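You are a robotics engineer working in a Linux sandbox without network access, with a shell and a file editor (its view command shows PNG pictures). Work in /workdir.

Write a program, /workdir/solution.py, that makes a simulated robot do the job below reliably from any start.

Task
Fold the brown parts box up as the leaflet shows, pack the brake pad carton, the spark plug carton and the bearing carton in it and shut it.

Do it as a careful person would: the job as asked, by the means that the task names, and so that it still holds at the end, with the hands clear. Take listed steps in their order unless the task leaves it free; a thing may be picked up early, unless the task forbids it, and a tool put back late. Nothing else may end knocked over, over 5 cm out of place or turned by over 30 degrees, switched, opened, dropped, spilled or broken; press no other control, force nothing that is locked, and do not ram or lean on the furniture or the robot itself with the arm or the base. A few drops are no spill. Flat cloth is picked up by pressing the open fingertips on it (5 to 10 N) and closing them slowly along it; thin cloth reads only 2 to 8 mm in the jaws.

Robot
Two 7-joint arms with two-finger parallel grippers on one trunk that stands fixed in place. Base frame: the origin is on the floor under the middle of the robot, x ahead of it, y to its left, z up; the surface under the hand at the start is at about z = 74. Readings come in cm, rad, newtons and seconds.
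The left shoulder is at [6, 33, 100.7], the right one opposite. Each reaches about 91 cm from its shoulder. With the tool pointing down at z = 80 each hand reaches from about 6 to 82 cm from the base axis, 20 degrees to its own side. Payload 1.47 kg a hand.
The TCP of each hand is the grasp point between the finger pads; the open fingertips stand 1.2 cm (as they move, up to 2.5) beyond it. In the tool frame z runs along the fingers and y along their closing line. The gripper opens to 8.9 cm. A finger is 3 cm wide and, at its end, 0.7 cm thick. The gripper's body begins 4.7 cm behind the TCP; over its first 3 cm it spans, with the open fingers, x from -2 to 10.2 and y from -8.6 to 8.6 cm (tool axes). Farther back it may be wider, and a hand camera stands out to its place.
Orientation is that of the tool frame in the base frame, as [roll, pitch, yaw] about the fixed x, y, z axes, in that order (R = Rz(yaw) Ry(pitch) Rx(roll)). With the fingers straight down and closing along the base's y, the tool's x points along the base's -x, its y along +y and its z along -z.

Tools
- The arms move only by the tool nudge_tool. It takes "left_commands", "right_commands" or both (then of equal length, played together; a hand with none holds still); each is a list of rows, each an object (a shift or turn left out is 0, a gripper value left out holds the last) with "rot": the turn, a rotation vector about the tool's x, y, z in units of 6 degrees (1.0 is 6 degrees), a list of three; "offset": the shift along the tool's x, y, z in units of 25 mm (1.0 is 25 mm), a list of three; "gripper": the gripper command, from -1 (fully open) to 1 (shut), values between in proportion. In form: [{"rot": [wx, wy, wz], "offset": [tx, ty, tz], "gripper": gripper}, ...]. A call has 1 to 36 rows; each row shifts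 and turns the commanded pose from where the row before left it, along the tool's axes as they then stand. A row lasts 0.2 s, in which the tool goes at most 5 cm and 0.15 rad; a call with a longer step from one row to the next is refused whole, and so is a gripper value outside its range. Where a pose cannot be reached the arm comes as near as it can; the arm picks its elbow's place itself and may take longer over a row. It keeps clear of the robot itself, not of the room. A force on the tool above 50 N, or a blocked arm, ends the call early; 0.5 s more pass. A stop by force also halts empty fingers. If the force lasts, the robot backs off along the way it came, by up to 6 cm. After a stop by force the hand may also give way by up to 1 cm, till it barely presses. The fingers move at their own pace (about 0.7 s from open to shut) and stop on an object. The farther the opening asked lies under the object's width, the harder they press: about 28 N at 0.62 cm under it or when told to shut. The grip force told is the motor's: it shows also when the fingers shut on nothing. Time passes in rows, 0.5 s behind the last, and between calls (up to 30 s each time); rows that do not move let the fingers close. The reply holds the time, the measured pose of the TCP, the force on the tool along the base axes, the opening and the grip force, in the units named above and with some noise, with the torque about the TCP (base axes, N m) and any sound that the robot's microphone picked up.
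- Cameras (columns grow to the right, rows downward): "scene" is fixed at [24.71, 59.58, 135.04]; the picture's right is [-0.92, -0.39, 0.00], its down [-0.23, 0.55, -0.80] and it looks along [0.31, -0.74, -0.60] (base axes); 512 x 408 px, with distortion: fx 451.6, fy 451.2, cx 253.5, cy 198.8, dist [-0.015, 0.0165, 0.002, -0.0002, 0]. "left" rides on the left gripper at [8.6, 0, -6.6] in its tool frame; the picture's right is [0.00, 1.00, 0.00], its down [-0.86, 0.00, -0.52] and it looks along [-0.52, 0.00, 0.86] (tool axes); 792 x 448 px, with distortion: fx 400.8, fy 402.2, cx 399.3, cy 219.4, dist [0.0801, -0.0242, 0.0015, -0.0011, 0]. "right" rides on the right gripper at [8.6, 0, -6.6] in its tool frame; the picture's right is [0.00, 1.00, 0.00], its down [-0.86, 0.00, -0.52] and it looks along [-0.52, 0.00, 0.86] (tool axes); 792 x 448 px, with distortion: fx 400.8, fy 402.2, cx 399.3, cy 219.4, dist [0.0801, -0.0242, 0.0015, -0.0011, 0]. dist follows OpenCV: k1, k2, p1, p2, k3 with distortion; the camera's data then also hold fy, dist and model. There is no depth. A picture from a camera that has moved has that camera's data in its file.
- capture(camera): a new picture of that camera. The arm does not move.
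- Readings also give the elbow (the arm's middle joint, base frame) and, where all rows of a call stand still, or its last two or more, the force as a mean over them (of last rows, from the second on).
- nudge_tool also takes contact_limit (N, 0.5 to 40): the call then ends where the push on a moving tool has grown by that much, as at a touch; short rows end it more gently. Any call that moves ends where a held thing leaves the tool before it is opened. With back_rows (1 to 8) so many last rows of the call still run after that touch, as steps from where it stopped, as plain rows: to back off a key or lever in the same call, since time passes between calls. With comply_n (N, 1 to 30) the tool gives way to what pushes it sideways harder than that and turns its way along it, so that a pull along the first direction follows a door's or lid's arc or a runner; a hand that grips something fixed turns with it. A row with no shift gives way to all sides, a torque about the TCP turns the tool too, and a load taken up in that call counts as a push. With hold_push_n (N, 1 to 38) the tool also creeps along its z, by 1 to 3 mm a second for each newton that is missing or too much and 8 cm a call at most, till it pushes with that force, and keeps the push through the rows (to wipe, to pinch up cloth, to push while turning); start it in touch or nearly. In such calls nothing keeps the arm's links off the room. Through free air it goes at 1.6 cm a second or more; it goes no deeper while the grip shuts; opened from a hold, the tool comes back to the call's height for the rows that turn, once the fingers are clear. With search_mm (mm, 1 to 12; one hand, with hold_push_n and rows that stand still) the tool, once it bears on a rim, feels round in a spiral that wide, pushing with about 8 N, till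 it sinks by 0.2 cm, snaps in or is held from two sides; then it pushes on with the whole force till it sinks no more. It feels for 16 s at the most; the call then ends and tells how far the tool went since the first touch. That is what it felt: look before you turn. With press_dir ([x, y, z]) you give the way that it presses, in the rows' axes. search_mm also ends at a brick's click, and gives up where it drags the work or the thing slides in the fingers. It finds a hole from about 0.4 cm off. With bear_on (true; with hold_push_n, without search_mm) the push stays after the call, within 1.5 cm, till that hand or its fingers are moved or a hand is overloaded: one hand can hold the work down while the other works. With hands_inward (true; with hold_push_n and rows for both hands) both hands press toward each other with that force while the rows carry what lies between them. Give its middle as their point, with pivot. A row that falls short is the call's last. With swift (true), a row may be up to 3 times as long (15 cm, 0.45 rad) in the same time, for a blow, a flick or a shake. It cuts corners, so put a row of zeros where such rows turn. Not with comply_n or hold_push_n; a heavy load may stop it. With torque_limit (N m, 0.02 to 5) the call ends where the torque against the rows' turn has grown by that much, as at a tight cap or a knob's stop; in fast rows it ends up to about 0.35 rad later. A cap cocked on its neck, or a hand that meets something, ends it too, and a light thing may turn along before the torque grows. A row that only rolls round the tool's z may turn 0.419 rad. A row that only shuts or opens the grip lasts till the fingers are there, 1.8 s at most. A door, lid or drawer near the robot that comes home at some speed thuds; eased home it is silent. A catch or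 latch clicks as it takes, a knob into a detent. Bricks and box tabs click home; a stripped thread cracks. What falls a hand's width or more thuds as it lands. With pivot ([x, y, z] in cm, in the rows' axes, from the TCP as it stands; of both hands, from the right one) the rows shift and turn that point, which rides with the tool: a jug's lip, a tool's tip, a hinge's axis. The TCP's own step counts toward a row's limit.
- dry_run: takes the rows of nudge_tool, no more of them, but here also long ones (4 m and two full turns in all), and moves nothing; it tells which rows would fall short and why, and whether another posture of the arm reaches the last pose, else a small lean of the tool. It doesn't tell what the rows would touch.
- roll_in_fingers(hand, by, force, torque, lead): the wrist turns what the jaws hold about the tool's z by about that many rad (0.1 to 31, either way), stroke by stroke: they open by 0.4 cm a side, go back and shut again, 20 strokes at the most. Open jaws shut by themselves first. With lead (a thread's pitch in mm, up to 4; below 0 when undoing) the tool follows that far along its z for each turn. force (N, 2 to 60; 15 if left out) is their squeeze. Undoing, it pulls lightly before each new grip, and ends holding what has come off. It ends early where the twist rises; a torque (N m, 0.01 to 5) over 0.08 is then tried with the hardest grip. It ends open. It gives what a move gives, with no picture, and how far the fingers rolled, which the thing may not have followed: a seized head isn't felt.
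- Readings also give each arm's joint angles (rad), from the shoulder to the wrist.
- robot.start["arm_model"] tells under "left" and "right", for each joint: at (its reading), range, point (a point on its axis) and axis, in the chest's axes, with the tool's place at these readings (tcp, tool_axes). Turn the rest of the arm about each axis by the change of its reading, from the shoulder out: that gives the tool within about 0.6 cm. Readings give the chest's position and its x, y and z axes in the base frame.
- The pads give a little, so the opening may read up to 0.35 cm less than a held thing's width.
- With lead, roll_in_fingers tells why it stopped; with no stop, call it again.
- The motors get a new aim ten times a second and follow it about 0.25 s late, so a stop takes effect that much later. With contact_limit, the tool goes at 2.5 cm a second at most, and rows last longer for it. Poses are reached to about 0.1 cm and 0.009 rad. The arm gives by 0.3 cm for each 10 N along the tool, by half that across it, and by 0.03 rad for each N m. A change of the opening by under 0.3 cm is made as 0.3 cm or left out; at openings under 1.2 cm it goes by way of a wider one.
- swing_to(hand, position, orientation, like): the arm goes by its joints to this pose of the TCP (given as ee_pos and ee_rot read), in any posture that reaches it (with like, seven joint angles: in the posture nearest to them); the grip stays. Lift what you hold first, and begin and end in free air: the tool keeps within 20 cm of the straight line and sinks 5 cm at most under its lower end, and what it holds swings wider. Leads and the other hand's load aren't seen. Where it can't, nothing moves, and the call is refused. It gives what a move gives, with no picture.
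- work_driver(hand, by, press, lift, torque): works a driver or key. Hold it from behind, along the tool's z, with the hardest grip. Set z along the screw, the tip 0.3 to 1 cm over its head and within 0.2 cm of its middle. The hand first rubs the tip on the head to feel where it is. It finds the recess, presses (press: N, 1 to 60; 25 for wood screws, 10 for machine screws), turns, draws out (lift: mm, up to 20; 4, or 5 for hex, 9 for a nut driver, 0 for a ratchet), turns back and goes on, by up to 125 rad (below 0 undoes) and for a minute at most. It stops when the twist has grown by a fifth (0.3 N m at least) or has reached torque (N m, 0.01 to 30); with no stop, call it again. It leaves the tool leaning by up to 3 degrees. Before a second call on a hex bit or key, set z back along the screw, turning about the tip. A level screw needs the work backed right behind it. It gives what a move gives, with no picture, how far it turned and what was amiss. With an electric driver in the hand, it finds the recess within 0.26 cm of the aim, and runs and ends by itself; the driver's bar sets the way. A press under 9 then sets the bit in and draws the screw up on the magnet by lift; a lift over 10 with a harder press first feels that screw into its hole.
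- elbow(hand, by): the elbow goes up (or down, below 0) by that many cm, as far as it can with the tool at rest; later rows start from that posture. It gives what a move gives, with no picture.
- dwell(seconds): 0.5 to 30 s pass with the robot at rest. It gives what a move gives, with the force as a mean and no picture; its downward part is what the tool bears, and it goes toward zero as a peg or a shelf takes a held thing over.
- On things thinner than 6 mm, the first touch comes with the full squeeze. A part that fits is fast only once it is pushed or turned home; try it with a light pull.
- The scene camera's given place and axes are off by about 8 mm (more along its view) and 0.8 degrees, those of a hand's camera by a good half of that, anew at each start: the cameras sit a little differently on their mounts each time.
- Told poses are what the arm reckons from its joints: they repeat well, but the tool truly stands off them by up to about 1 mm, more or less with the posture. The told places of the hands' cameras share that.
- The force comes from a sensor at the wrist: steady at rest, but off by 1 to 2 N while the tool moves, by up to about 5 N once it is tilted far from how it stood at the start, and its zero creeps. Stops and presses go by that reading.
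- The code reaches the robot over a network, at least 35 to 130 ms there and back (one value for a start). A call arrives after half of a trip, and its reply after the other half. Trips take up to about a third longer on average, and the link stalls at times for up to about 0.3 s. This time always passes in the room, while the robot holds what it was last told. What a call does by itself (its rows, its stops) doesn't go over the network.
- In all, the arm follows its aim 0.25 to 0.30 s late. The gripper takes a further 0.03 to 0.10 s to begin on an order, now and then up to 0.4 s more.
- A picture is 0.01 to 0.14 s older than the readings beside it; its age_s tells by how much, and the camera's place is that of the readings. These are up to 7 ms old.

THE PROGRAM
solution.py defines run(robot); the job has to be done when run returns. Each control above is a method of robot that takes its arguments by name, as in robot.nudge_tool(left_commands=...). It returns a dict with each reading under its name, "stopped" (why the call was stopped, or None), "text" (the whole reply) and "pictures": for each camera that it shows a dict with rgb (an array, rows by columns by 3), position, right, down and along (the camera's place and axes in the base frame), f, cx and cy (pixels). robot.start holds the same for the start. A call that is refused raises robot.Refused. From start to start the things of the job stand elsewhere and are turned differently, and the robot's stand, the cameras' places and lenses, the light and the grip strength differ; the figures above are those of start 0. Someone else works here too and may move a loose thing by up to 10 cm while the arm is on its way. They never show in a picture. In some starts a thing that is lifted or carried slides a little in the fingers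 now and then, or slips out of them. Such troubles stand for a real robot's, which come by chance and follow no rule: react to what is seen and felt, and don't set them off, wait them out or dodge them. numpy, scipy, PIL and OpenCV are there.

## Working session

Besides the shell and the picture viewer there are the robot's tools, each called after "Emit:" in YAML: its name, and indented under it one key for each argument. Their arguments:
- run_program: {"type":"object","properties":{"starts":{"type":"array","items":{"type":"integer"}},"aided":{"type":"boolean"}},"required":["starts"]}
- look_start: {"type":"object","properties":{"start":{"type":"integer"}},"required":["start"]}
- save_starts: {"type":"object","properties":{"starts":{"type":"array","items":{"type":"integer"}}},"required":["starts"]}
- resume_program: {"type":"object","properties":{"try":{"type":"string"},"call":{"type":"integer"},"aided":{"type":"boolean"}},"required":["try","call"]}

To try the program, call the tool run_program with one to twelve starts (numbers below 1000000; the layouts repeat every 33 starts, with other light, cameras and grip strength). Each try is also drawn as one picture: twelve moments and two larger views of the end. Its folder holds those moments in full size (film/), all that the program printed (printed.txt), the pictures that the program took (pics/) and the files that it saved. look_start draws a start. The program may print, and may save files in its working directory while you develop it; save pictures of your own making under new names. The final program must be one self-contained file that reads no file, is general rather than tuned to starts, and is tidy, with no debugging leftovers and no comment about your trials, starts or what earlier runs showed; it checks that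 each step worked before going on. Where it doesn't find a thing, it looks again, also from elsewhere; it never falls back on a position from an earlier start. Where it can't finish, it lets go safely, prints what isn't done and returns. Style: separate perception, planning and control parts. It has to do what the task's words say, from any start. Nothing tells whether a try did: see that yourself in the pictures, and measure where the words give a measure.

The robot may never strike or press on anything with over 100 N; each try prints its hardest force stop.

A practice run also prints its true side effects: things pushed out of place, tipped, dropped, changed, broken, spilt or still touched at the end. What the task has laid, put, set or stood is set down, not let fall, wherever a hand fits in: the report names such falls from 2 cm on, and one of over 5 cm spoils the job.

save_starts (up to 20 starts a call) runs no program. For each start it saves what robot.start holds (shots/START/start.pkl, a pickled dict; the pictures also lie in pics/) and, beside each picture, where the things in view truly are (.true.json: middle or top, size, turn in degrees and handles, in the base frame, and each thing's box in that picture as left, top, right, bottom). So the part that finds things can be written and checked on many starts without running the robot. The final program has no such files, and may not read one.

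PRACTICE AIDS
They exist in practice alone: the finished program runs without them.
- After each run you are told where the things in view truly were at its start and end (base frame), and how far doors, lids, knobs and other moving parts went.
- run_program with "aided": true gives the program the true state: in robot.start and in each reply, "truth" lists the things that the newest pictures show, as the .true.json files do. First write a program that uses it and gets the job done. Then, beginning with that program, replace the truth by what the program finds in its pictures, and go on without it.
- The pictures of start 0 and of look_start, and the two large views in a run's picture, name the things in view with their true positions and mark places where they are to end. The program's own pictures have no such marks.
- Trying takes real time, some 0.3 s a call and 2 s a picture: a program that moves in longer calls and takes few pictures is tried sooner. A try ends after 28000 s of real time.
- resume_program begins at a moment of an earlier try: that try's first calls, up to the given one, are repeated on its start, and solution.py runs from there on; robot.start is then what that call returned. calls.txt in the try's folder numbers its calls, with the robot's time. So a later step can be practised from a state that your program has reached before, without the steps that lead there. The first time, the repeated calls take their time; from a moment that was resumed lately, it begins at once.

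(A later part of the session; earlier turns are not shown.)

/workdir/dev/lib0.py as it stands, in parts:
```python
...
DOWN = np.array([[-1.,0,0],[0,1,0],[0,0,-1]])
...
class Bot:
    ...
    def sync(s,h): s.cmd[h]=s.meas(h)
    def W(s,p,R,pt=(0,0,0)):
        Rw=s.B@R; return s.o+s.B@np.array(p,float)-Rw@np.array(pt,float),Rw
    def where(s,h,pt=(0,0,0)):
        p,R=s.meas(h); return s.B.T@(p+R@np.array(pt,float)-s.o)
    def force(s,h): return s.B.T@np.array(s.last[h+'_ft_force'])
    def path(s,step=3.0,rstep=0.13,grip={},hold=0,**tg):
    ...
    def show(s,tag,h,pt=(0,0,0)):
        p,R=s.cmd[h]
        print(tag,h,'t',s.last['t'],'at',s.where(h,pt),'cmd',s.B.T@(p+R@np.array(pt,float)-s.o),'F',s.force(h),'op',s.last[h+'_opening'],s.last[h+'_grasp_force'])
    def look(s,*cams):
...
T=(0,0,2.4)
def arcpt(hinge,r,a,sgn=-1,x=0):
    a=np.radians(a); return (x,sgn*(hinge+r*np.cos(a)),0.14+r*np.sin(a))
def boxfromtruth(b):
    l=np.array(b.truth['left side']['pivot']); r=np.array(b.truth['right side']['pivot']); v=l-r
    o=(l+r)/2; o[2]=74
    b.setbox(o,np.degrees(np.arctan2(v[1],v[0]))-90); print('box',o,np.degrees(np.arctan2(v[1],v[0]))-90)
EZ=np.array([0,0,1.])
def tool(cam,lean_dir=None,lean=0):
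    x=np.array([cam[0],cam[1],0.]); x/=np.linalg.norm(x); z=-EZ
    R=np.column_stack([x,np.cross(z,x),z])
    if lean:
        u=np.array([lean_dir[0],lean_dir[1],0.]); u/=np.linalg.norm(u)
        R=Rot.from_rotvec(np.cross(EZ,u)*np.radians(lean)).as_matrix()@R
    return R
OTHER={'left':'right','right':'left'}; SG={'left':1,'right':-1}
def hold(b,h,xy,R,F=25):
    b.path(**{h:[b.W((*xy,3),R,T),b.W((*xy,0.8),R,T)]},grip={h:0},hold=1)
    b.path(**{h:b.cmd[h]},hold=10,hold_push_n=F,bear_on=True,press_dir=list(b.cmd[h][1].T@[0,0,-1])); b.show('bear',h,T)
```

Emit:
run_program:
  starts: [12,2,10,8]
  aided: true

```text
start 12: the program ran to its end; ended at 39 s after 30 calls; force stops 0; side effects: none; picture: runs/007_start12/film.png
truly, at the start (base frame, cm): brown parts box middle [48.0, -3.3, 74.1], turned -92.0 degrees; brake pad carton middle [39.2, -27.3, 75.3], turned -164.0 degrees; brown parts box inside top [48.2, -3.3, 74.3], turned -92.0 degrees; spark plug carton middle [40.3, 28.3, 75.2], turned -103.0 degrees; bearing carton middle [48.7, 30.6, 75.0], turned -104.0 degrees; brown parts box right side middle [47.6, -14.6, 74.1], turned to 0.0 degrees (shut 90.0, open 0.0); brown parts box left side middle [48.5, 8.0, 74.1], turned to 0.0 degrees (shut 90.0, open 0.0); brown parts box left front ear middle [39.0, 8.4, 74.1], turned to -0.0 degrees (shut 90.0, open 0.0); brown parts box right front ear middle [38.0, -14.2, 74.1], turned to -0.0 degrees (shut 90.0, open 0.0); brown parts box front wall middle [38.7, -2.9, 74.1], turned to -0.0 degrees (shut 90.0, open 0.0); brown parts box wall top middle [36.2, -2.8, 74.1], turned to -0.0 degrees (shut 90.0, open 0.0); brown parts box right back ear middle [56.8, -15.0, 74.1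], turned to 0.0 degrees (shut 90.0, open 0.0); brown parts box left back ear middle [57.8, 7.6, 74.1], turned to 0.0 degrees (shut 90.0, open 0.0); brown parts box inner wall middle [33.8, -2.7, 74.1], turned to 0.0 degrees (shut 90.0, open 0.0); brown parts box back wall middle [57.3, -3.7, 74.1], turned to -0.0 degrees (shut 90.0, open 0.0); brown parts box right lid wing middle [66.0, -14.4, 74.1], turned to 0.0 degrees (shut 90.0, open 0.0)
truly, at the end (base frame, cm): brown parts box middle [48.2, -3.3, 74.1], turned -92.0 degrees; brake pad carton middle [39.2, -27.3, 75.3], turned -164.0 degrees; brown parts box inside top [48.4, -3.3, 74.3], turned -92.0 degrees; spark plug carton middle [40.3, 28.3, 75.2], turned -103.0 degrees; bearing carton middle [48.7, 30.6, 75.0], turned -104.0 degrees; brown parts box left side middle [48.7, 8.0, 74.2], turned to 0.1 degrees (shut 90.0, open 0.0); brown parts box left front ear middle [39.2, 8.4, 74.2], turned to -0.0 degrees (shut 90.0, open 0.0); brown parts box back wall middle [57.6, -3.7, 74.2], turned to 0.0 degrees (shut 90.0, open 0.0); brown parts box right side middle [47.8, -14.6, 74.2], turned to 0.1 degrees (shut 90.0, open 0.0); brown parts box left back ear middle [58.0, 7.6, 74.2], turned to 0.1 degrees (shut 90.0, open 0.0); brown parts box right back ear middle [57.0, -15.0, 74.2], turned to 0.1 degrees (shut 90.0, open 0.0); brown parts box front wall middle [38.9, -2.9, 74.2], turned to 0.0 degrees (shut 90.0, open 0.0); brown parts box wall top middle [36.4, -2.8, 74.2], turned to -0.0 degrees (shut 90.0, open 0.0); brown parts box right front ear middle [38.2, -14.2, 74.2], turned to -0.0 degrees (shut 90.0, open 0.0); brown parts box inner wall middle [34.0, -2.7, 74.2], turned to -0.0 degrees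 (shut 90.0, open 0.0); brown parts box lid middle [66.3, -4.1, 74.2], turned to -0.0 degrees (shut 90.0, open 0.0)
truly, parts that move: brown parts box right side turns from 90 (shut) to 0 (open) degrees: 0 at the start, 0 to 4.3 on the way, 0.1 at the end; brown parts box left side turns from 90 (shut) to 0 (open) degrees: 0 at the start, 0 to 0.1 on the way, 0.1 at the end; brown parts box left front ear turns from 90 (shut) to 0 (open) degrees: -0 at the start, -0 to -0 on the way, -0 at the end; brown parts box right front ear turns from 90 (shut) to 0 (open) degrees: -0 at the start, -0 to -0 on the way, -0 at the end; brown parts box front wall turns from 90 (shut) to 0 (open) degrees: -0 at the start, -0 to -0 on the way, 0 at the end; brown parts box wall top turns from 90 (shut) to 0 (open) degrees: -0 at the start, -0 to -0 on the way, -0 at the end; brown parts box right back ear turns from 90 (shut) to 0 (open) degrees: 0 at the start, 0 to 0.1 on the way, 0.1 at the end; brown parts box left back ear turns from 90 (shut) to 0 (open) degrees: 0 at the start, 0 to 0.1 on the way, 0.1 at the end
box [48.   -3.35 74.  ] -2.503139779584899
bear left t 6.8 at [2.09 1.79 0.3 ] cmd [2.09 1.79 0.3 ] F [-7.01  7.   26.1 ] op 0.0 21.8
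down right t 10.3 at [ -0.95 -14.09   0.03] cmd [ -1.   -14.1   -0.13] F [-0.37 -0.72  3.2 ] op 8.88 0.3
edge right t 12.4 at [ -1.06 -13.51   0.05] cmd [ -1.   -13.4   -0.02] F [-0.08 -2.81  1.1 ] op 8.88 0.2
edge right t 13.6 at [ -1.06 -13.49   0.04] cmd [ -1.   -13.28  -0.02] F [-0.13 -3.81  1.2 ] op 8.88 0.1
edge right t 14.9 at [ -1.06 -13.5    0.05] cmd [ -1.   -13.21  -0.02] F [-1.17 -5.26  2.1 ] op 8.88 0.2
arc 6 right t 16.6 at [ -1.06 -13.49   0.36] cmd [ -1.   -13.19   0.43] F [ 1.55 -5.64 -1.  ] op 8.88 0.0
   look {'BOX': ([48.2, -3.5, 74.1], -92.0, 0), 'right side': 4.3}
arc 18 right t 18.4 at [ -1.03 -13.01   1.35] cmd [ -1.   -13.     1.32] F [-0.1  0.1  0.3] op 8.88 0.1
   look {'BOX': ([48.2, -3.5, 74.1], -92.0, 0)}
   look {'BOX': ([48.2, -3.5, 74.1], -92.0, 0)}
RESULT right 2.5 5 0.1
   look {'BOX': ([48.1, -3.3, 74.1], -92.0, 0)}
box [48.1  -3.35 74.  ] -2.503139779584899
bear right t 27.3 at [ 2.18 -1.88  0.31] cmd [ 2.18 -1.88  0.31] F [-8.78 -5.19 26.2 ] op 0.0 22.9
down left t 30.9 at [-1.1  14.31  0.02] cmd [-1.   14.1  -0.13] F [-8.9   9.02 30.8 ] op 8.96 1.7
edge left t 33.0 at [-1.03 14.08  0.01] cmd [-1.   13.4  -0.03] F [-8.31 13.85 29.9 ] op 9.04 3.5
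arc 6 left t 34.6 at [-1.02 14.08  0.01] cmd [-1.   13.38  0.42] F [-3.77 10.65 19.1 ] op 9.04 2.7
   look {'BOX': ([48.4, -3.2, 74.1], -92.0, 0)}
arc 18 left t 36.5 at [-1.09 13.52  0.03] cmd [-1.   13.19  1.31] F [0.87 2.94 2.2 ] op 8.88 0.5
   look {'BOX': ([48.4, -3.2, 74.1], -92.0, 0)}
   look {'BOX': ([48.4, -3.2, 74.1], -92.0, 0)}
RESULT left 2.5 8 0.1
   look {'BOX': ([48.2, -3.3, 74.1], -92.0, 0)}
box [48.25 -3.3  74.  ] -2.202598161765806

start 2: the program ran to its end; ended at 39 s after 30 calls; force stops 0; side effects: none; picture: runs/007_start2/film.png
truly, at the start (base frame, cm): brown parts box middle [56.1, -3.1, 74.1], turned -85.0 degrees; brake pad carton middle [44.1, -34.7, 75.3], turned 125.0 degrees; brown parts box inside top [56.3, -3.1, 74.3], turned -85.0 degrees; spark plug carton middle [42.8, 19.0, 75.2], turned 38.0 degrees; bearing carton middle [51.6, 16.6, 75.0], turned -98.0 degrees; brown parts box right front ear middle [47.7, -15.2, 74.1], turned to -0.0 degrees (shut 90.0, open 0.0); brown parts box left front ear middle [45.6, 7.3, 74.1], turned to -0.0 degrees (shut 90.0, open 0.0); brown parts box inner wall middle [41.9, -4.4, 74.1], turned to 0.0 degrees (shut 90.0, open 0.0); brown parts box wall top middle [44.4, -4.1, 74.1], turned to -0.0 degrees (shut 90.0, open 0.0); brown parts box front wall middle [46.9, -3.9, 74.1], turned to -0.0 degrees (shut 90.0, open 0.0); brown parts box left side middle [55.1, 8.2, 74.1], turned to 0.0 degrees (shut 90.0, open 0.0); brown parts box right side middle [57.2, -14.4, 74.1], turned to 0.0 degrees (shut 90.0, open 0.0); brown parts box left back ear middle [64.3, 9.0, 74.1], turned to 0.0 degrees (shut 90.0, open 0.0); brown parts box right back ear middle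 [66.4, -13.5, 74.1], turned to 0.0 degrees (shut 90.0, open 0.0); brown parts box back wall middle [65.4, -2.2, 74.1], turned to -0.0 degrees (shut 90.0, open 0.0); brown parts box left lid wing middle [73.5, 8.9, 74.1], turned to 0.0 degrees (shut 90.0, open 0.0)
truly, at the end (base frame, cm): brown parts box middle [56.5, -3.1, 74.1], turned -85.0 degrees; brake pad carton middle [44.1, -34.7, 75.3], turned 125.0 degrees; brown parts box inside top [56.7, -3.1, 74.3], turned -85.0 degrees; spark plug carton middle [42.8, 19.0, 75.2], turned 38.0 degrees; bearing carton middle [51.6, 16.6, 75.0], turned -98.0 degrees; brown parts box left side middle [55.5, 8.2, 74.2], turned to 0.1 degrees (shut 90.0, open 0.0); brown parts box left front ear middle [46.0, 7.3, 74.2], turned to -0.0 degrees (shut 90.0, open 0.0); brown parts box back wall middle [65.8, -2.3, 74.2], turned to 0.0 degrees (shut 90.0, open 0.0); brown parts box right side middle [57.5, -14.4, 74.2], turned to 0.2 degrees (shut 90.0, open 0.0); brown parts box left back ear middle [64.7, 9.0, 74.2], turned to 0.1 degrees (shut 90.0, open 0.0); brown parts box front wall middle [47.2, -3.9, 74.2], turned to 0.1 degrees (shut 90.0, open 0.0); brown parts box right back ear middle [66.7, -13.5, 74.2], turned to 0.1 degrees (shut 90.0, open 0.0); brown parts box wall top middle [44.7, -4.1, 74.2], turned to 0.0 degrees (shut 90.0, open 0.0); brown parts box right front ear middle [48.0, -15.2, 74.2], turned to -0.0 degrees (shut 90.0, open 0.0); brown parts box inner wall middle [42.3, -4.4, 74.2], turned to -0.0 degrees (shut 90.0, open 0.0); brown parts box lid middle [74.5, -1.5, 74.2], turned to -0.0 degrees (shut 90.0, open 0.0)
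truly, parts that move: brown parts box right front ear turns from 90 (shut) to 0 (open) degrees: -0 at the start, -0 to -0 on the way, -0 at the end; brown parts box left front ear turns from 90 (shut) to 0 (open) degrees: -0 at the start, -0 to -0 on the way, -0 at the end; brown parts box inner wall turns from 90 (shut) to 0 (open) degrees: 0 at the start, 0 to 0 on the way, -0 at the end; brown parts box wall top turns from 90 (shut) to 0 (open) degrees: -0 at the start, -0 to -0 on the way, 0 at the end; brown parts box front wall turns from 90 (shut) to 0 (open) degrees: -0 at the start, -0 to 0.1 on the way, 0.1 at the end; brown parts box left side turns from 90 (shut) to 0 (open) degrees: 0 at the start, 0 to 0.1 on the way, 0.1 at the end; brown parts box right side turns from 90 (shut) to 0 (open) degrees: 0 at the start, 0 to 15.2 on the way, 0.2 at the end; brown parts box left back ear turns from 90 (shut) to 0 (open) degrees: 0 at the start, 0 to 0.1 on the way, 0.1 at the end
box [56.15 -3.1  74.  ] 5.336320097391464
bear left t 8.0 at [2.3  1.77 0.3 ] cmd [2.3  1.77 0.3 ] F [-9.18  5.98 27.1 ] op 0.0 22.4
down right t 11.3 at [ -1.04 -14.09   0.04] cmd [ -1.   -14.1   -0.13] F [0.04 0.4  3.  ] op 8.92 0.2
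edge right t 13.3 at [ -1.03 -13.6    0.06] cmd [ -1.   -13.4   -0.01] F [ 1.47 -3.65  0.2 ] op 8.89 0.3
edge right t 15.1 at [ -1.04 -13.59   0.05] cmd [ -1.   -12.94  -0.01] F [ 0.34 -8.17  1.2 ] op 8.92 0.3
edge right t 16.4 at [ -1.04 -13.58   0.05] cmd [ -1.   -12.72  -0.01] F [ -0.2  -10.73   1.9 ] op 8.92 0.1
arc 6 right t 18.0 at [ -1.01 -13.53   0.27] cmd [ -1.   -12.63   0.44] F [  0.22 -11.67  -0.4 ] op 8.92 0.4
   look {'BOX': ([56.5, -3.2, 74.1], -85.0, 0), 'right side': 3.1}
arc 18 right t 19.6 at [ -1.04 -13.35   1.16] cmd [ -1.   -12.44   1.33] F [  1.08 -12.05  -1.5 ] op 8.92 0.1
   look {'BOX': ([56.5, -3.2, 74.1], -85.0, 0), 'right side': 15.2}
   look {'BOX': ([56.5, -3.2, 74.1], -85.0, 0)}
RESULT right 2.5 12 0.1
   look {'BOX': ([56.3, -3.1, 74.1], -85.0, 0)}
box [56.3 -3.1 74. ] 5.024075258539554
bear right t 27.6 at [ 2.35 -1.85  0.3 ] cmd [ 2.35 -1.85  0.3 ] F [-9.05 -3.62 25.  ] op 0.0 22.2
down left t 30.9 at [-1.19 14.8  -0.23] cmd [-1.  14.1 -0.1] F [-9.99  9.71 26.5 ] op 9.05 3.4
edge left t 32.9 at [-1.   14.49 -0.22] cmd [-1.   13.4  -0.28] F [-10.    15.33  30.6 ] op 9.05 4.2
arc 6 left t 34.5 at [-0.95 14.35 -0.17] cmd [-1.   13.38  0.17] F [-5.55 12.23 23.2 ] op 9.0 3.0
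   look {'BOX': ([56.6, -3.0, 74.1], -85.0, 0)}
arc 18 left t 36.1 at [-0.96 13.81  0.08] cmd [-1.   13.19  1.06] F [-0.35  6.25 10.5 ] op 8.92 0.5
   look {'BOX': ([56.6, -3.0, 74.1], -85.0, 0)}
   look {'BOX': ([56.6, -3.0, 74.1], -85.0, 0)}
RESULT left 6 8 0.1
   look {'BOX': ([56.5, -3.1, 74.1], -85.0, 0)}
box [56.5 -3.1 74. ] 5.024075258539526

start 10: the program ran to its end; ended at 41 s after 30 calls; force stops 0; side effects: none; picture: runs/007_start10/film.png
truly, at the start (base frame, cm): brown parts box middle [55.3, -9.1, 74.1], turned -97.0 degrees; brake pad carton middle [57.2, -33.4, 75.3], turned -47.0 degrees; brown parts box inside top [55.5, -9.2, 74.3], turned -97.0 degrees; spark plug carton middle [54.4, 12.8, 75.2], turned 114.0 degrees; bearing carton middle [61.9, 19.2, 75.0], turned -80.0 degrees; brown parts box left front ear middle [47.2, 3.2, 74.1], turned to -0.0 degrees (shut 90.0, open 0.0); brown parts box right side middle [54.1, -20.4, 74.1], turned to 0.0 degrees (shut 90.0, open 0.0); brown parts box right back ear middle [63.3, -21.4, 74.1], turned to 0.0 degrees (shut 90.0, open 0.0); brown parts box left side middle [56.6, 2.1, 74.1], turned to 0.0 degrees (shut 90.0, open 0.0); brown parts box right front ear middle [44.6, -19.3, 74.1], turned to -0.0 degrees (shut 90.0, open 0.0); brown parts box inner wall middle [41.2, -7.5, 74.1], turned to -0.0 degrees (shut 90.0, open 0.0); brown parts box wall top middle [43.6, -7.8, 74.1], turned to -0.0 degrees (shut 90.0, open 0.0); brown parts box front wall middle [46.1, -8.1, 74.1], turned to -0.0 degrees (shut 90.0, open 0.0); brown parts box right lid wing middle [72.5, -21.5, 74.1], turned to 0.0 degrees (shut 90.0, open 0.0); brown parts box left back ear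 middle [65.8, 1.0, 74.1], turned to 0.0 degrees (shut 90.0, open 0.0); brown parts box back wall middle [64.6, -10.2, 74.1], turned to -0.0 degrees (shut 90.0, open 0.0)
truly, at the end (base frame, cm): brown parts box middle [55.6, -9.2, 74.2], turned -97.0 degrees; brake pad carton middle [57.2, -33.4, 75.3], turned -47.0 degrees; brown parts box inside top [55.7, -9.2, 74.3], turned -97.0 degrees; spark plug carton middle [54.4, 12.8, 75.2], turned 114.0 degrees; bearing carton middle [61.9, 19.2, 75.0], turned -80.0 degrees; brown parts box left side middle [56.9, 2.1, 74.2], turned to 0.1 degrees (shut 90.0, open 0.0); brown parts box back wall middle [64.8, -10.2, 74.2], turned to 0.0 degrees (shut 90.0, open 0.0); brown parts box left front ear middle [47.4, 3.2, 74.2], turned to 0.0 degrees (shut 90.0, open 0.0); brown parts box right side middle [54.2, -20.4, 74.2], turned to 0.1 degrees (shut 90.0, open 0.0); brown parts box left back ear middle [66.1, 1.0, 74.2], turned to 0.2 degrees (shut 90.0, open 0.0); brown parts box right back ear middle [63.5, -21.4, 74.2], turned to 0.1 degrees (shut 90.0, open 0.0); brown parts box front wall middle [46.3, -8.1, 74.2], turned to 0.0 degrees (shut 90.0, open 0.0); brown parts box wall top middle [43.8, -7.8, 74.2], turned to -0.0 degrees (shut 90.0, open 0.0); brown parts box inner wall middle [41.4, -7.5, 74.2], turned to -0.0 degrees (shut 90.0, open 0.0); brown parts box lid middle [73.6, -11.3, 74.2], turned to -0.0 degrees (shut 90.0, open 0.0); brown parts box right lid wing middle [72.6, -21.5, 74.2], turned to 0.0 degrees (shut 90.0, open 0.0)
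truly, parts that move: brown parts box left front ear turns from 90 (shut) to 0 (open) degrees: -0 at the start, -0 to -0 on the way, 0 at the end; brown parts box right side turns from 90 (shut) to 0 (open) degrees: 0 at the start, 0 to 14 on the way, 0.1 at the end; brown parts box right back ear turns from 90 (shut) to 0 (open) degrees: 0 at the start, 0 to 0.1 on the way, 0.1 at the end; brown parts box left side turns from 90 (shut) to 0 (open) degrees: 0 at the start, 0 to 0.2 on the way, 0.1 at the end; brown parts box right front ear turns from 90 (shut) to 0 (open) degrees: -0 at the start, -0 to -0 on the way, -0 at the end; brown parts box inner wall turns from 90 (shut) to 0 (open) degrees: -0 at the start, -0 to -0 on the way, -0 at the end; brown parts box wall top turns from 90 (shut) to 0 (open) degrees: -0 at the start, -0 to -0 on the way, -0 at the end; brown parts box front wall turns from 90 (shut) to 0 (open) degrees: -0 at the start, -0 to -0 on the way, 0 at the end
box [55.35 -9.1  74.  ] -6.58194465517802
bear left t 7.8 at [2.36 1.89 0.36] cmd [2.36 1.89 0.36] F [-7.84  5.14 26.3 ] op 0.0 22.2
down right t 12.0 at [ -0.94 -14.21   0.07] cmd [ -1.  -14.1  -0.1] F [ 0.06 -1.4   2.9 ] op 8.88 0.5
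edge right t 14.0 at [ -1.   -13.59   0.09] cmd [ -1.   -13.4    0.02] F [-0.43 -3.27  2.4 ] op 8.88 0.1
edge right t 15.8 at [ -0.99 -13.57   0.08] cmd [ -1.   -12.92   0.02] F [-1.89 -9.78  3.1 ] op 8.93 0.2
edge right t 17.0 at [ -0.99 -13.56   0.08] cmd [ -1.   -12.79   0.02] F [ -1.64 -11.06   3.7 ] op 8.93 0.6
arc 6 right t 18.8 at [ -0.99 -13.51   0.3 ] cmd [ -1.   -12.77   0.48] F [ -0.47 -10.72  -0.7 ] op 8.93 0.1
   look {'BOX': ([55.7, -9.4, 74.1], -97.0, 0), 'right side': 3.0}
arc 18 right t 20.5 at [ -0.98 -13.37   1.08] cmd [ -1.   -12.58   1.37] F [-0.09 -9.67 -1.9 ] op 8.93 0.1
   look {'BOX': ([55.7, -9.4, 74.1], -97.0, 0), 'right side': 14.0}
   look {'BOX': ([55.7, -9.4, 74.1], -97.0, 0)}
RESULT right 6 12 0.0
   look {'BOX': ([55.5, -9.2, 74.2], -97.0, 0)}
box [55.55 -9.2  74.  ] -6.58194465517802
bear right t 28.8 at [ 2.18 -1.98  0.31] cmd [ 2.18 -1.98  0.31] F [-6.29 -6.56 25.3 ] op 0.0 22.7
down left t 32.3 at [-1.05 14.97 -0.33] cmd [-1.   14.1  -0.03] F [-7.11 11.06 22.  ] op 8.95 0.7
edge left t 34.5 at [-0.97 14.49 -0.15] cmd [-1.   13.4  -0.38] F [-8.83 13.68 27.6 ] op 9.05 3.1
arc 6 left t 36.1 at [-0.87 14.34 -0.16] cmd [-1.   13.38  0.08] F [-5.62 11.23 20.7 ] op 9.05 2.4
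   look {'BOX': ([55.7, -9.1, 74.1], -97.0, 0)}
arc 18 left t 37.8 at [-0.99 13.68 -0.13] cmd [-1.   13.19  0.97] F [1.93 5.05 7.5 ] op 9.0 2.2
   look {'BOX': ([55.7, -9.1, 74.1], -97.0, 0)}
   look {'BOX': ([55.7, -9.1, 74.1], -97.0, 0)}
RESULT left 14 8 0.1
   look {'BOX': ([55.6, -9.2, 74.2], -97.0, 0)}
box [55.55 -9.2  74.  ] -6.58194465517802

start 8: the program ran to its end; ended at 38 s after 28 calls; force stops 0; side effects: none; picture: runs/007_start8/film.png
truly, at the start (base frame, cm): brown parts box middle [56.1, 3.0, 74.1], turned -81.0 degrees; brake pad carton middle [55.1, -26.1, 75.3], turned 98.0 degrees; brown parts box inside top [56.2, 3.0, 74.3], turned -81.0 degrees; spark plug carton middle [47.2, 21.7, 75.2], turned -174.0 degrees; bearing carton middle [57.2, 25.4, 75.0], turned -85.0 degrees; brown parts box inner wall middle [42.0, 0.9, 74.1], turned to 0.0 degrees (shut 90.0, open 0.0); brown parts box right front ear middle [48.3, -9.6, 74.1], turned to -0.0 degrees (shut 90.0, open 0.0); brown parts box wall top middle [44.4, 1.2, 74.1], turned to -0.0 degrees (shut 90.0, open 0.0); brown parts box front wall middle [46.8, 1.6, 74.1], turned to -0.0 degrees (shut 90.0, open 0.0); brown parts box left front ear middle [45.0, 12.7, 74.1], turned to -0.0 degrees (shut 90.0, open 0.0); brown parts box left side middle [54.4, 14.2, 74.1], turned to 0.0 degrees (shut 90.0, open 0.0); brown parts box right side middle [57.7, -8.2, 74.1], turned to 0.0 degrees (shut 90.0, open 0.0); brown parts box left back ear middle [63.5, 15.5, 74.1], turned to 0.0 degrees (shut 90.0, open 0.0); brown parts box right back ear middle [66.9, -6.8, 74.1], turned to 0.0 degrees (shut 90.0, open 0.0); brown parts box back wall middle [65.3,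 4.4, 74.1], turned to -0.0 degrees (shut 90.0, open 0.0)
truly, at the end (base frame, cm): brown parts box middle [56.4, 3.0, 74.2], turned -81.0 degrees; brake pad carton middle [55.1, -26.1, 75.3], turned 98.0 degrees; brown parts box inside top [56.6, 3.0, 74.3], turned -81.0 degrees; spark plug carton middle [47.5, 21.0, 75.2], turned -175.0 degrees; bearing carton middle [57.2, 25.4, 75.0], turned -85.0 degrees; brown parts box left side middle [54.7, 14.2, 74.2], turned to 0.0 degrees (shut 90.0, open 0.0); brown parts box back wall middle [65.6, 4.4, 74.2], turned to 0.0 degrees (shut 90.0, open 0.0); brown parts box right side middle [58.1, -8.2, 74.2], turned to 0.4 degrees (shut 90.0, open 0.0); brown parts box left front ear middle [45.3, 12.7, 74.2], turned to 0.2 degrees (shut 90.0, open 0.0); brown parts box left back ear middle [63.9, 15.5, 74.2], turned to 0.3 degrees (shut 90.0, open 0.0); brown parts box front wall middle [47.2, 1.6, 74.2], turned to 0.0 degrees (shut 90.0, open 0.0); brown parts box right back ear middle [67.3, -6.8, 74.2], turned to 0.1 degrees (shut 90.0, open 0.0); brown parts box lid middle [74.3, 5.7, 74.2], turned to -0.0 degrees (shut 90.0, open 0.0); brown parts box right lid wing middle [76.1, -4.5, 74.2], turned to 0.0 degrees (shut 90.0, open 0.0); brown parts box left lid wing middle [73.1, 15.9, 74.2], turned to 0.0 degrees (shut 90.0, open 0.0); brown parts box lid flap middle [82.6, 6.9, 74.1], turned to 0.0 degrees (shut 90.0, open 0.0)
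truly, parts that move: brown parts box inner wall turns from 90 (shut) to 0 (open) degrees: 0 at the start, 0 to 0 on the way, -0 at the end; brown parts box right front ear turns from 90 (shut) to 0 (open) degrees: -0 at the start, -0 to -0 on the way, -0 at the end; brown parts box wall top turns from 90 (shut) to 0 (open) degrees: -0 at the start, -0 to -0 on the way, 0 at the end; brown parts box front wall turns from 90 (shut) to 0 (open) degrees: -0 at the start, -0 to 0.1 on the way, 0 at the end; brown parts box left front ear turns from 90 (shut) to 0 (open) degrees: -0 at the start, -0 to 0.2 on the way, 0.2 at the end; brown parts box left side turns from 90 (shut) to 0 (open) degrees: 0 at the start, -0.1 to 0.1 on the way, 0 at the end; brown parts box right side turns from 90 (shut) to 0 (open) degrees: 0 at the start, 0 to 4.2 on the way, 0.4 at the end; brown parts box left back ear turns from 90 (shut) to 0 (open) degrees: 0 at the start, 0 to 0.3 on the way, 0.3 at the end
box [56.05  2.95 74.  ] 8.484322134970398
bear left t 7.2 at [2.26 1.8  0.31] cmd [2.26 1.8  0.31] F [-8.38  5.5  25.8 ] op 0.0 18.2
down right t 10.6 at [ -0.99 -14.13   0.07] cmd [ -1.   -14.1   -0.13] F [-1.49 -0.49  3.2 ] op 8.88 0.0
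edge right t 12.6 at [ -0.99 -13.59   0.06] cmd [ -1.   -13.4    0.02] F [ 0.3  -3.38  1.5 ] op 8.88 0.0
arc 6 right t 14.2 at [ -1.   -13.58   0.39] cmd [ -1.   -13.38   0.47] F [ 1.85 -3.21 -1.6 ] op 8.88 0.3
   look {'BOX': ([56.4, 2.8, 74.1], -82.0, 0), 'right side': 4.2}
arc 18 right t 15.9 at [ -1.   -13.13   1.32] cmd [ -1.   -13.19   1.36] F [ 0.08 -0.11 -0.3 ] op 8.88 0.0
   look {'BOX': ([56.4, 2.8, 74.1], -82.0, 0), 'right side': 0.5}
   look {'BOX': ([56.4, 2.8, 74.1], -82.0, 0), 'right side': 0.5}
RESULT right 2.5 3 0.5
   look {'BOX': ([56.2, 2.9, 74.2], -81.0, 0), 'right side': 0.5}
box [56.25  2.85 74.  ] 8.484322134970427
bear right t 25.4 at [ 2.33 -1.81  0.32] cmd [ 2.33 -1.81  0.32] F [-10.04  -4.97  26.8 ] op 0.0 18.0
down left t 28.8 at [-1.11 14.57 -0.82] cmd [-1.   14.1   0.06] F [ 0.02  6.26 11.5 ] op 8.83 0.0
edge left t 31.5 at [-0.96 14.36 -0.92] cmd [-1.   13.4  -0.87] F [-5.34 14.35 27.4 ] op 8.8 0.1
arc 6 left t 33.1 at [-0.93 14.24 -0.87] cmd [-1.   13.38 -0.41] F [-2.7  11.73 20.5 ] op 8.8 0.0
   look {'BOX': ([56.6, 3.1, 74.1], -81.0, 0)}
arc 18 left t 34.8 at [-0.98 13.54 -0.66] cmd [-1.   13.19  0.48] F [3.25 3.46 6.5 ] op 8.8 0.1
   look {'BOX': ([56.6, 3.1, 74.1], -81.0, 0)}
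   look {'BOX': ([56.6, 3.1, 74.1], -81.0, 0)}
RESULT left 25 8 0.0
   look {'BOX': ([56.4, 3.0, 74.2], -81.0, 0)}
box [56.4   2.95 74.  ] 8.793730354169213
```

```bash
cd /workdir; for d in $(ls -d runs/* | tail -4); do echo $d; cut -c1-150 $d/printed.txt; done
```

```text
runs/007_start10
box [55.35 -9.1  74.  ] -6.58194465517802
bear left t 7.8 at [2.36 1.89 0.36] cmd [2.36 1.89 0.36] F [-7.84  5.14 26.3 ] op 0.0 22.2
down right t 12.0 at [ -0.94 -14.21   0.07] cmd [ -1.  -14.1  -0.1] F [ 0.06 -1.4   2.9 ] op 8.88 0.5
edge right t 14.0 at [ -1.   -13.59   0.09] cmd [ -1.   -13.4    0.02] F [-0.43 -3.27  2.4 ] op 8.88 0.1
edge right t 15.8 at [ -0.99 -13.57   0.08] cmd [ -1.   -12.92   0.02] F [-1.89 -9.78  3.1 ] op 8.93 0.2
edge right t 17.0 at [ -0.99 -13.56   0.08] cmd [ -1.   -12.79   0.02] F [ -1.64 -11.06   3.7 ] op 8.93 0.6
arc 6 right t 18.8 at [ -0.99 -13.51   0.3 ] cmd [ -1.   -12.77   0.48] F [ -0.47 -10.72  -0.7 ] op 8.93 0.1
   look {'BOX': ([55.7, -9.4, 74.1], -97.0, 0), 'right side': 3.0}
arc 18 right t 20.5 at [ -0.98 -13.37   1.08] cmd [ -1.   -12.58   1.37] F [-0.09 -9.67 -1.9 ] op 8.93 0.1
   look {'BOX': ([55.7, -9.4, 74.1], -97.0, 0), 'right side': 14.0}
   look {'BOX': ([55.7, -9.4, 74.1], -97.0, 0)}
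RESULT right 6 12 0.0
   look {'BOX': ([55.5, -9.2, 74.2], -97.0, 0)}
box [55.55 -9.2  74.  ] -6.58194465517802
bear right t 28.8 at [ 2.18 -1.98  0.31] cmd [ 2.18 -1.98  0.31] F [-6.29 -6.56 25.3 ] op 0.0 22.7
down left t 32.3 at [-1.05 14.97 -0.33] cmd [-1.   14.1  -0.03] F [-7.11 11.06 22.  ] op 8.95 0.7
edge left t 34.5 at [-0.97 14.49 -0.15] cmd [-1.   13.4  -0.38] F [-8.83 13.68 27.6 ] op 9.05 3.1
arc 6 left t 36.1 at [-0.87 14.34 -0.16] cmd [-1.   13.38  0.08] F [-5.62 11.23 20.7 ] op 9.05 2.4
   look {'BOX': ([55.7, -9.1, 74.1], -97.0, 0)}
arc 18 left t 37.8 at [-0.99 13.68 -0.13] cmd [-1.   13.19  0.97] F [1.93 5.05 7.5 ] op 9.0 2.2
   look {'BOX': ([55.7, -9.1, 74.1], -97.0, 0)}
   look {'BOX': ([55.7, -9.1, 74.1], -97.0, 0)}
RESULT left 14 8 0.1
   look {'BOX': ([55.6, -9.2, 74.2], -97.0, 0)}
box [55.55 -9.2  74.  ] -6.58194465517802
runs/007_start12
box [48.   -3.35 74.  ] -2.503139779584899
bear left t 6.8 at [2.09 1.79 0.3 ] cmd [2.09 1.79 0.3 ] F [-7.01  7.   26.1 ] op 0.0 21.8
down right t 10.3 at [ -0.95 -14.09   0.03] cmd [ -1.   -14.1   -0.13] F [-0.37 -0.72  3.2 ] op 8.88 0.3
edge right t 12.4 at [ -1.06 -13.51   0.05] cmd [ -1.   -13.4   -0.02] F [-0.08 -2.81  1.1 ] op 8.88 0.2
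edge right t 13.6 at [ -1.06 -13.49   0.04] cmd [ -1.   -13.28  -0.02] F [-0.13 -3.81  1.2 ] op 8.88 0.1
edge right t 14.9 at [ -1.06 -13.5    0.05] cmd [ -1.   -13.21  -0.02] F [-1.17 -5.26  2.1 ] op 8.88 0.2
arc 6 right t 16.6 at [ -1.06 -13.49   0.36] cmd [ -1.   -13.19   0.43] F [ 1.55 -5.64 -1.  ] op 8.88 0.0
   look {'BOX': ([48.2, -3.5, 74.1], -92.0, 0), 'right side': 4.3}
arc 18 right t 18.4 at [ -1.03 -13.01   1.35] cmd [ -1.   -13.     1.32] F [-0.1  0.1  0.3] op 8.88 0.1
   look {'BOX': ([48.2, -3.5, 74.1], -92.0, 0)}
   look {'BOX': ([48.2, -3.5, 74.1], -92.0, 0)}
RESULT right 2.5 5 0.1
   look {'BOX': ([48.1, -3.3, 74.1], -92.0, 0)}
box [48.1  -3.35 74.  ] -2.503139779584899
bear right t 27.3 at [ 2.18 -1.88  0.31] cmd [ 2.18 -1.88  0.31] F [-8.78 -5.19 26.2 ] op 0.0 22.9
down left t 30.9 at [-1.1  14.31  0.02] cmd [-1.   14.1  -0.13] F [-8.9   9.02 30.8 ] op 8.96 1.7
edge left t 33.0 at [-1.03 14.08  0.01] cmd [-1.   13.4  -0.03] F [-8.31 13.85 29.9 ] op 9.04 3.5
arc 6 left t 34.6 at [-1.02 14.08  0.01] cmd [-1.   13.38  0.42] F [-3.77 10.65 19.1 ] op 9.04 2.7
   look {'BOX': ([48.4, -3.2, 74.1], -92.0, 0)}
arc 18 left t 36.5 at [-1.09 13.52  0.03] cmd [-1.   13.19  1.31] F [0.87 2.94 2.2 ] op 8.88 0.5
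   look {'BOX': ([48.4, -3.2, 74.1], -92.0, 0)}
   look {'BOX': ([48.4, -3.2, 74.1], -92.0, 0)}
RESULT left 2.5 8 0.1
   look {'BOX': ([48.2, -3.3, 74.1], -92.0, 0)}
box [48.25 -3.3  74.  ] -2.202598161765806
runs/007_start2
box [56.15 -3.1  74.  ] 5.336320097391464
bear left t 8.0 at [2.3  1.77 0.3 ] cmd [2.3  1.77 0.3 ] F [-9.18  5.98 27.1 ] op 0.0 22.4
down right t 11.3 at [ -1.04 -14.09   0.04] cmd [ -1.   -14.1   -0.13] F [0.04 0.4  3.  ] op 8.92 0.2
edge right t 13.3 at [ -1.03 -13.6    0.06] cmd [ -1.   -13.4   -0.01] F [ 1.47 -3.65  0.2 ] op 8.89 0.3
edge right t 15.1 at [ -1.04 -13.59   0.05] cmd [ -1.   -12.94  -0.01] F [ 0.34 -8.17  1.2 ] op 8.92 0.3
edge right t 16.4 at [ -1.04 -13.58   0.05] cmd [ -1.   -12.72  -0.01] F [ -0.2  -10.73   1.9 ] op 8.92 0.1
arc 6 right t 18.0 at [ -1.01 -13.53   0.27] cmd [ -1.   -12.63   0.44] F [  0.22 -11.67  -0.4 ] op 8.92 0.4
   look {'BOX': ([56.5, -3.2, 74.1], -85.0, 0), 'right side': 3.1}
arc 18 right t 19.6 at [ -1.04 -13.35   1.16] cmd [ -1.   -12.44   1.33] F [  1.08 -12.05  -1.5 ] op 8.92 0.1
   look {'BOX': ([56.5, -3.2, 74.1], -85.0, 0), 'right side': 15.2}
   look {'BOX': ([56.5, -3.2, 74.1], -85.0, 0)}
RESULT right 2.5 12 0.1
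   look {'BOX': ([56.3, -3.1, 74.1], -85.0, 0)}
box [56.3 -3.1 74. ] 5.024075258539554
bear right t 27.6 at [ 2.35 -1.85  0.3 ] cmd [ 2.35 -1.85  0.3 ] F [-9.05 -3.62 25.  ] op 0.0 22.2
down left t 30.9 at [-1.19 14.8  -0.23] cmd [-1.  14.1 -0.1] F [-9.99  9.71 26.5 ] op 9.05 3.4
edge left t 32.9 at [-1.   14.49 -0.22] cmd [-1.   13.4  -0.28] F [-10.    15.33  30.6 ] op 9.05 4.2
arc 6 left t 34.5 at [-0.95 14.35 -0.17] cmd [-1.   13.38  0.17] F [-5.55 12.23 23.2 ] op 9.0 3.0
   look {'BOX': ([56.6, -3.0, 74.1], -85.0, 0)}
arc 18 left t 36.1 at [-0.96 13.81  0.08] cmd [-1.   13.19  1.06] F [-0.35  6.25 10.5 ] op 8.92 0.5
   look {'BOX': ([56.6, -3.0, 74.1], -85.0, 0)}
   look {'BOX': ([56.6, -3.0, 74.1], -85.0, 0)}
RESULT left 6 8 0.1
   look {'BOX': ([56.5, -3.1, 74.1], -85.0, 0)}
box [56.5 -3.1 74. ] 5.024075258539526
runs/007_start8
box [56.05  2.95 74.  ] 8.484322134970398
bear left t 7.2 at [2.26 1.8  0.31] cmd [2.26 1.8  0.31] F [-8.38  5.5  25.8 ] op 0.0 18.2
down right t 10.6 at [ -0.99 -14.13   0.07] cmd [ -1.   -14.1   -0.13] F [-1.49 -0.49  3.2 ] op 8.88 0.0
edge right t 12.6 at [ -0.99 -13.59   0.06] cmd [ -1.   -13.4    0.02] F [ 0.3  -3.38  1.5 ] op 8.88 0.0
arc 6 right t 14.2 at [ -1.   -13.58   0.39] cmd [ -1.   -13.38   0.47] F [ 1.85 -3.21 -1.6 ] op 8.88 0.3
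   look {'BOX': ([56.4, 2.8, 74.1], -82.0, 0), 'right side': 4.2}
arc 18 right t 15.9 at [ -1.   -13.13   1.32] cmd [ -1.   -13.19   1.36] F [ 0.08 -0.11 -0.3 ] op 8.88 0.0
   look {'BOX': ([56.4, 2.8, 74.1], -82.0, 0), 'right side': 0.5}
   look {'BOX': ([56.4, 2.8, 74.1], -82.0, 0), 'right side': 0.5}
RESULT right 2.5 3 0.5
   look {'BOX': ([56.2, 2.9, 74.2], -81.0, 0), 'right side': 0.5}
box [56.25  2.85 74.  ] 8.484322134970427
bear right t 25.4 at [ 2.33 -1.81  0.32] cmd [ 2.33 -1.81  0.32] F [-10.04  -4.97  26.8 ] op 0.0 18.0
down left t 28.8 at [-1.11 14.57 -0.82] cmd [-1.   14.1   0.06] F [ 0.02  6.26 11.5 ] op 8.83 0.0
edge left t 31.5 at [-0.96 14.36 -0.92] cmd [-1.   13.4  -0.87] F [-5.34 14.35 27.4 ] op 8.8 0.1
arc 6 left t 33.1 at [-0.93 14.24 -0.87] cmd [-1.   13.38 -0.41] F [-2.7  11.73 20.5 ] op 8.8 0.0
   look {'BOX': ([56.6, 3.1, 74.1], -81.0, 0)}
arc 18 left t 34.8 at [-0.98 13.54 -0.66] cmd [-1.   13.19  0.48] F [3.25 3.46 6.5 ] op 8.8 0.1
   look {'BOX': ([56.6, 3.1, 74.1], -81.0, 0)}
   look {'BOX': ([56.6, 3.1, 74.1], -81.0, 0)}
RESULT left 25 8 0.0
   look {'BOX': ([56.4, 3.0, 74.2], -81.0, 0)}
box [56.4   2.95 74.  ] 8.793730354169213
```

```bash
cd /workdir; python3 - <<'E'
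s=open('dev/lib0.py').read()
i=s.index('def hold(b')
s=s[:i]+'''def hold(b,h,xy,R,F=25,z=0.8,op=0,pt=T):
    b.path(**{h:[b.W((*xy,z+2.2),R,pt),b.W((*xy,z),R,pt)]},grip={h:op},hold=1)
    v=np.array([6,33*SG[h],0])-b.cmd[h][0]; v[2]=0; d=0.45*v/np.linalg.norm(v)-EZ; d/=np.linalg.norm(d)
    b.path(**{h:b.cmd[h]},hold=10,hold_push_n=F,bear_on=True,press_dir=list(b.cmd[h][1].T@d)); b.show('bear',h,pt)
def unhold(b,h,dz=6):
    b.sync(h); p,R=b.cmd[h]; b.path(**{h:(p+[0,0,dz],R)},step=1.5,hold=1); b.sync(h)
def edge_lift(b,h,hinge,u,L,cam,fn=11,lean=4,top=50,dbg=True):
    u=np.array([*u,0.]); hinge=np.array([*hinge,0.])
    R=tool(cam,u,lean); P=(0,4.44*np.sign(R[:,1]@u),1.19)
    at=lambda r,z: b.W(hinge+u*r+EZ*z,R,P)
    b.path(**{h:[at(L+0.8,4),at(L+0.8,0.55)]},grip={h:8.89},hold=2); f0=b.force(h)
    b.path(**{h:at(L+0.6,-0.12)},step=0.12,hold=2); b.show('down',h,P)
    z0=b.where(h,P)[2]-0.05
    r=L-0.5
    for k in range(3):
        b.path(**{h:at(r,z0)},step=0.2,hold=2); b.show('edge',h,P)
        f=(b.force(h)-f0)@u
        if f>fn-1.2: break
        r-=(fn-f)/13
    over=(b.where(h,P)-hinge)@u-r
    def pt(a):
        o=over*np.interp(a,[0,18,45],[1,1,0.35]); a=np.radians(a)
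        return at(r+over-L*(1-np.cos(a))-o,z0+L*np.sin(a))
    for a0,a1 in ([(0,10),(10,20),(20,30),(30,40),(40,top)] if dbg else [(0,top)]):
        b.path(**{h:[pt(a) for a in np.linspace(a0,a1,int((a1-a0)/3)+2)[1:]]},hold=2); b.show('arc %d'%a1,h,P); print('    dF',b.force(h)-f0)
        if dbg: b.look(h)
    p=b.where(h,P)
    b.path(**{h:b.W(p+u*2.0,R,P)},step=0.4); b.look(h)
'''
open('dev/lib0.py','w').write(s)
E
cat > dev/e.py <<'E'
def run(robot):
    b=Bot(robot); boxfromtruth(b)
    h='right'; o='left'; s=-1; u=np.array([0,s,0.])
    RH=tool((-1,0),-u,22)
    b.path(**{o:b.W((2,-s*3,6),RH,T),h:b.W((-1,s*10,8),DOWN)},grip={o:0,h:8.89})
    hold(b,o,(2,-s*3),RH,26)
    edge_lift(b,h,(-1,s*9.15),(0,s),4.35,(-1,0))
    R3=tool((-1,0),u,40); Q=(0,0.5,2.4)
    b.path(right=b.W((-1,-15,5),DOWN,(0,-4.44,1.19)))
    b.path(right=b.W((-1,-15,3),R3,Q),grip={'right':0},hold=3)
    b.path(right=b.W((-1,-14.5,1.5),R3,Q),hold=4); f0=b.force(h)
    a0=15
    for a1,wait in ((60,0),(88,0),(88,10),(105,0),(115,0)):
        b.path(right=[b.W(arcpt(9.15,3.4,a,x=-1),R3,Q) for a in np.linspace(a0,a1-10,6)],step=0.5,hold=4); print('   dF-10',b.force(h)-f0)
        b.path(right=[b.W(arcpt(9.15,3.4,a,x=-1),R3,Q) for a in np.linspace(a1-10,a1,3)],step=0.5,hold=4); b.show('arc %d'%a1,'right',Q); print('   dF',b.force(h)-f0)
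        if wait: robot.dwell(seconds=wait); b.path(right=b.cmd[h],hold=4);  print('   dF waited',b.force(h)-f0)
        b.look('right')
        b.path(right=[b.W(arcpt(9.15,3.4,a,x=-1),R3,Q) for a in np.linspace(a1,a1-10,3)],step=0.5,hold=4); print('   dF back 10',b.force(h)-f0)
        b.path(right=[b.W(arcpt(9.15,3.4,a,x=-1),R3,Q) for a in np.linspace(a1-10,a1-45,4)],step=1); a0=a1-45
        b.look('right')
    robot.dwell(seconds=20); b.look('right','left')
E
cat dev/lib0.py dev/e.py > solution.py
```

```text
(no output)
```

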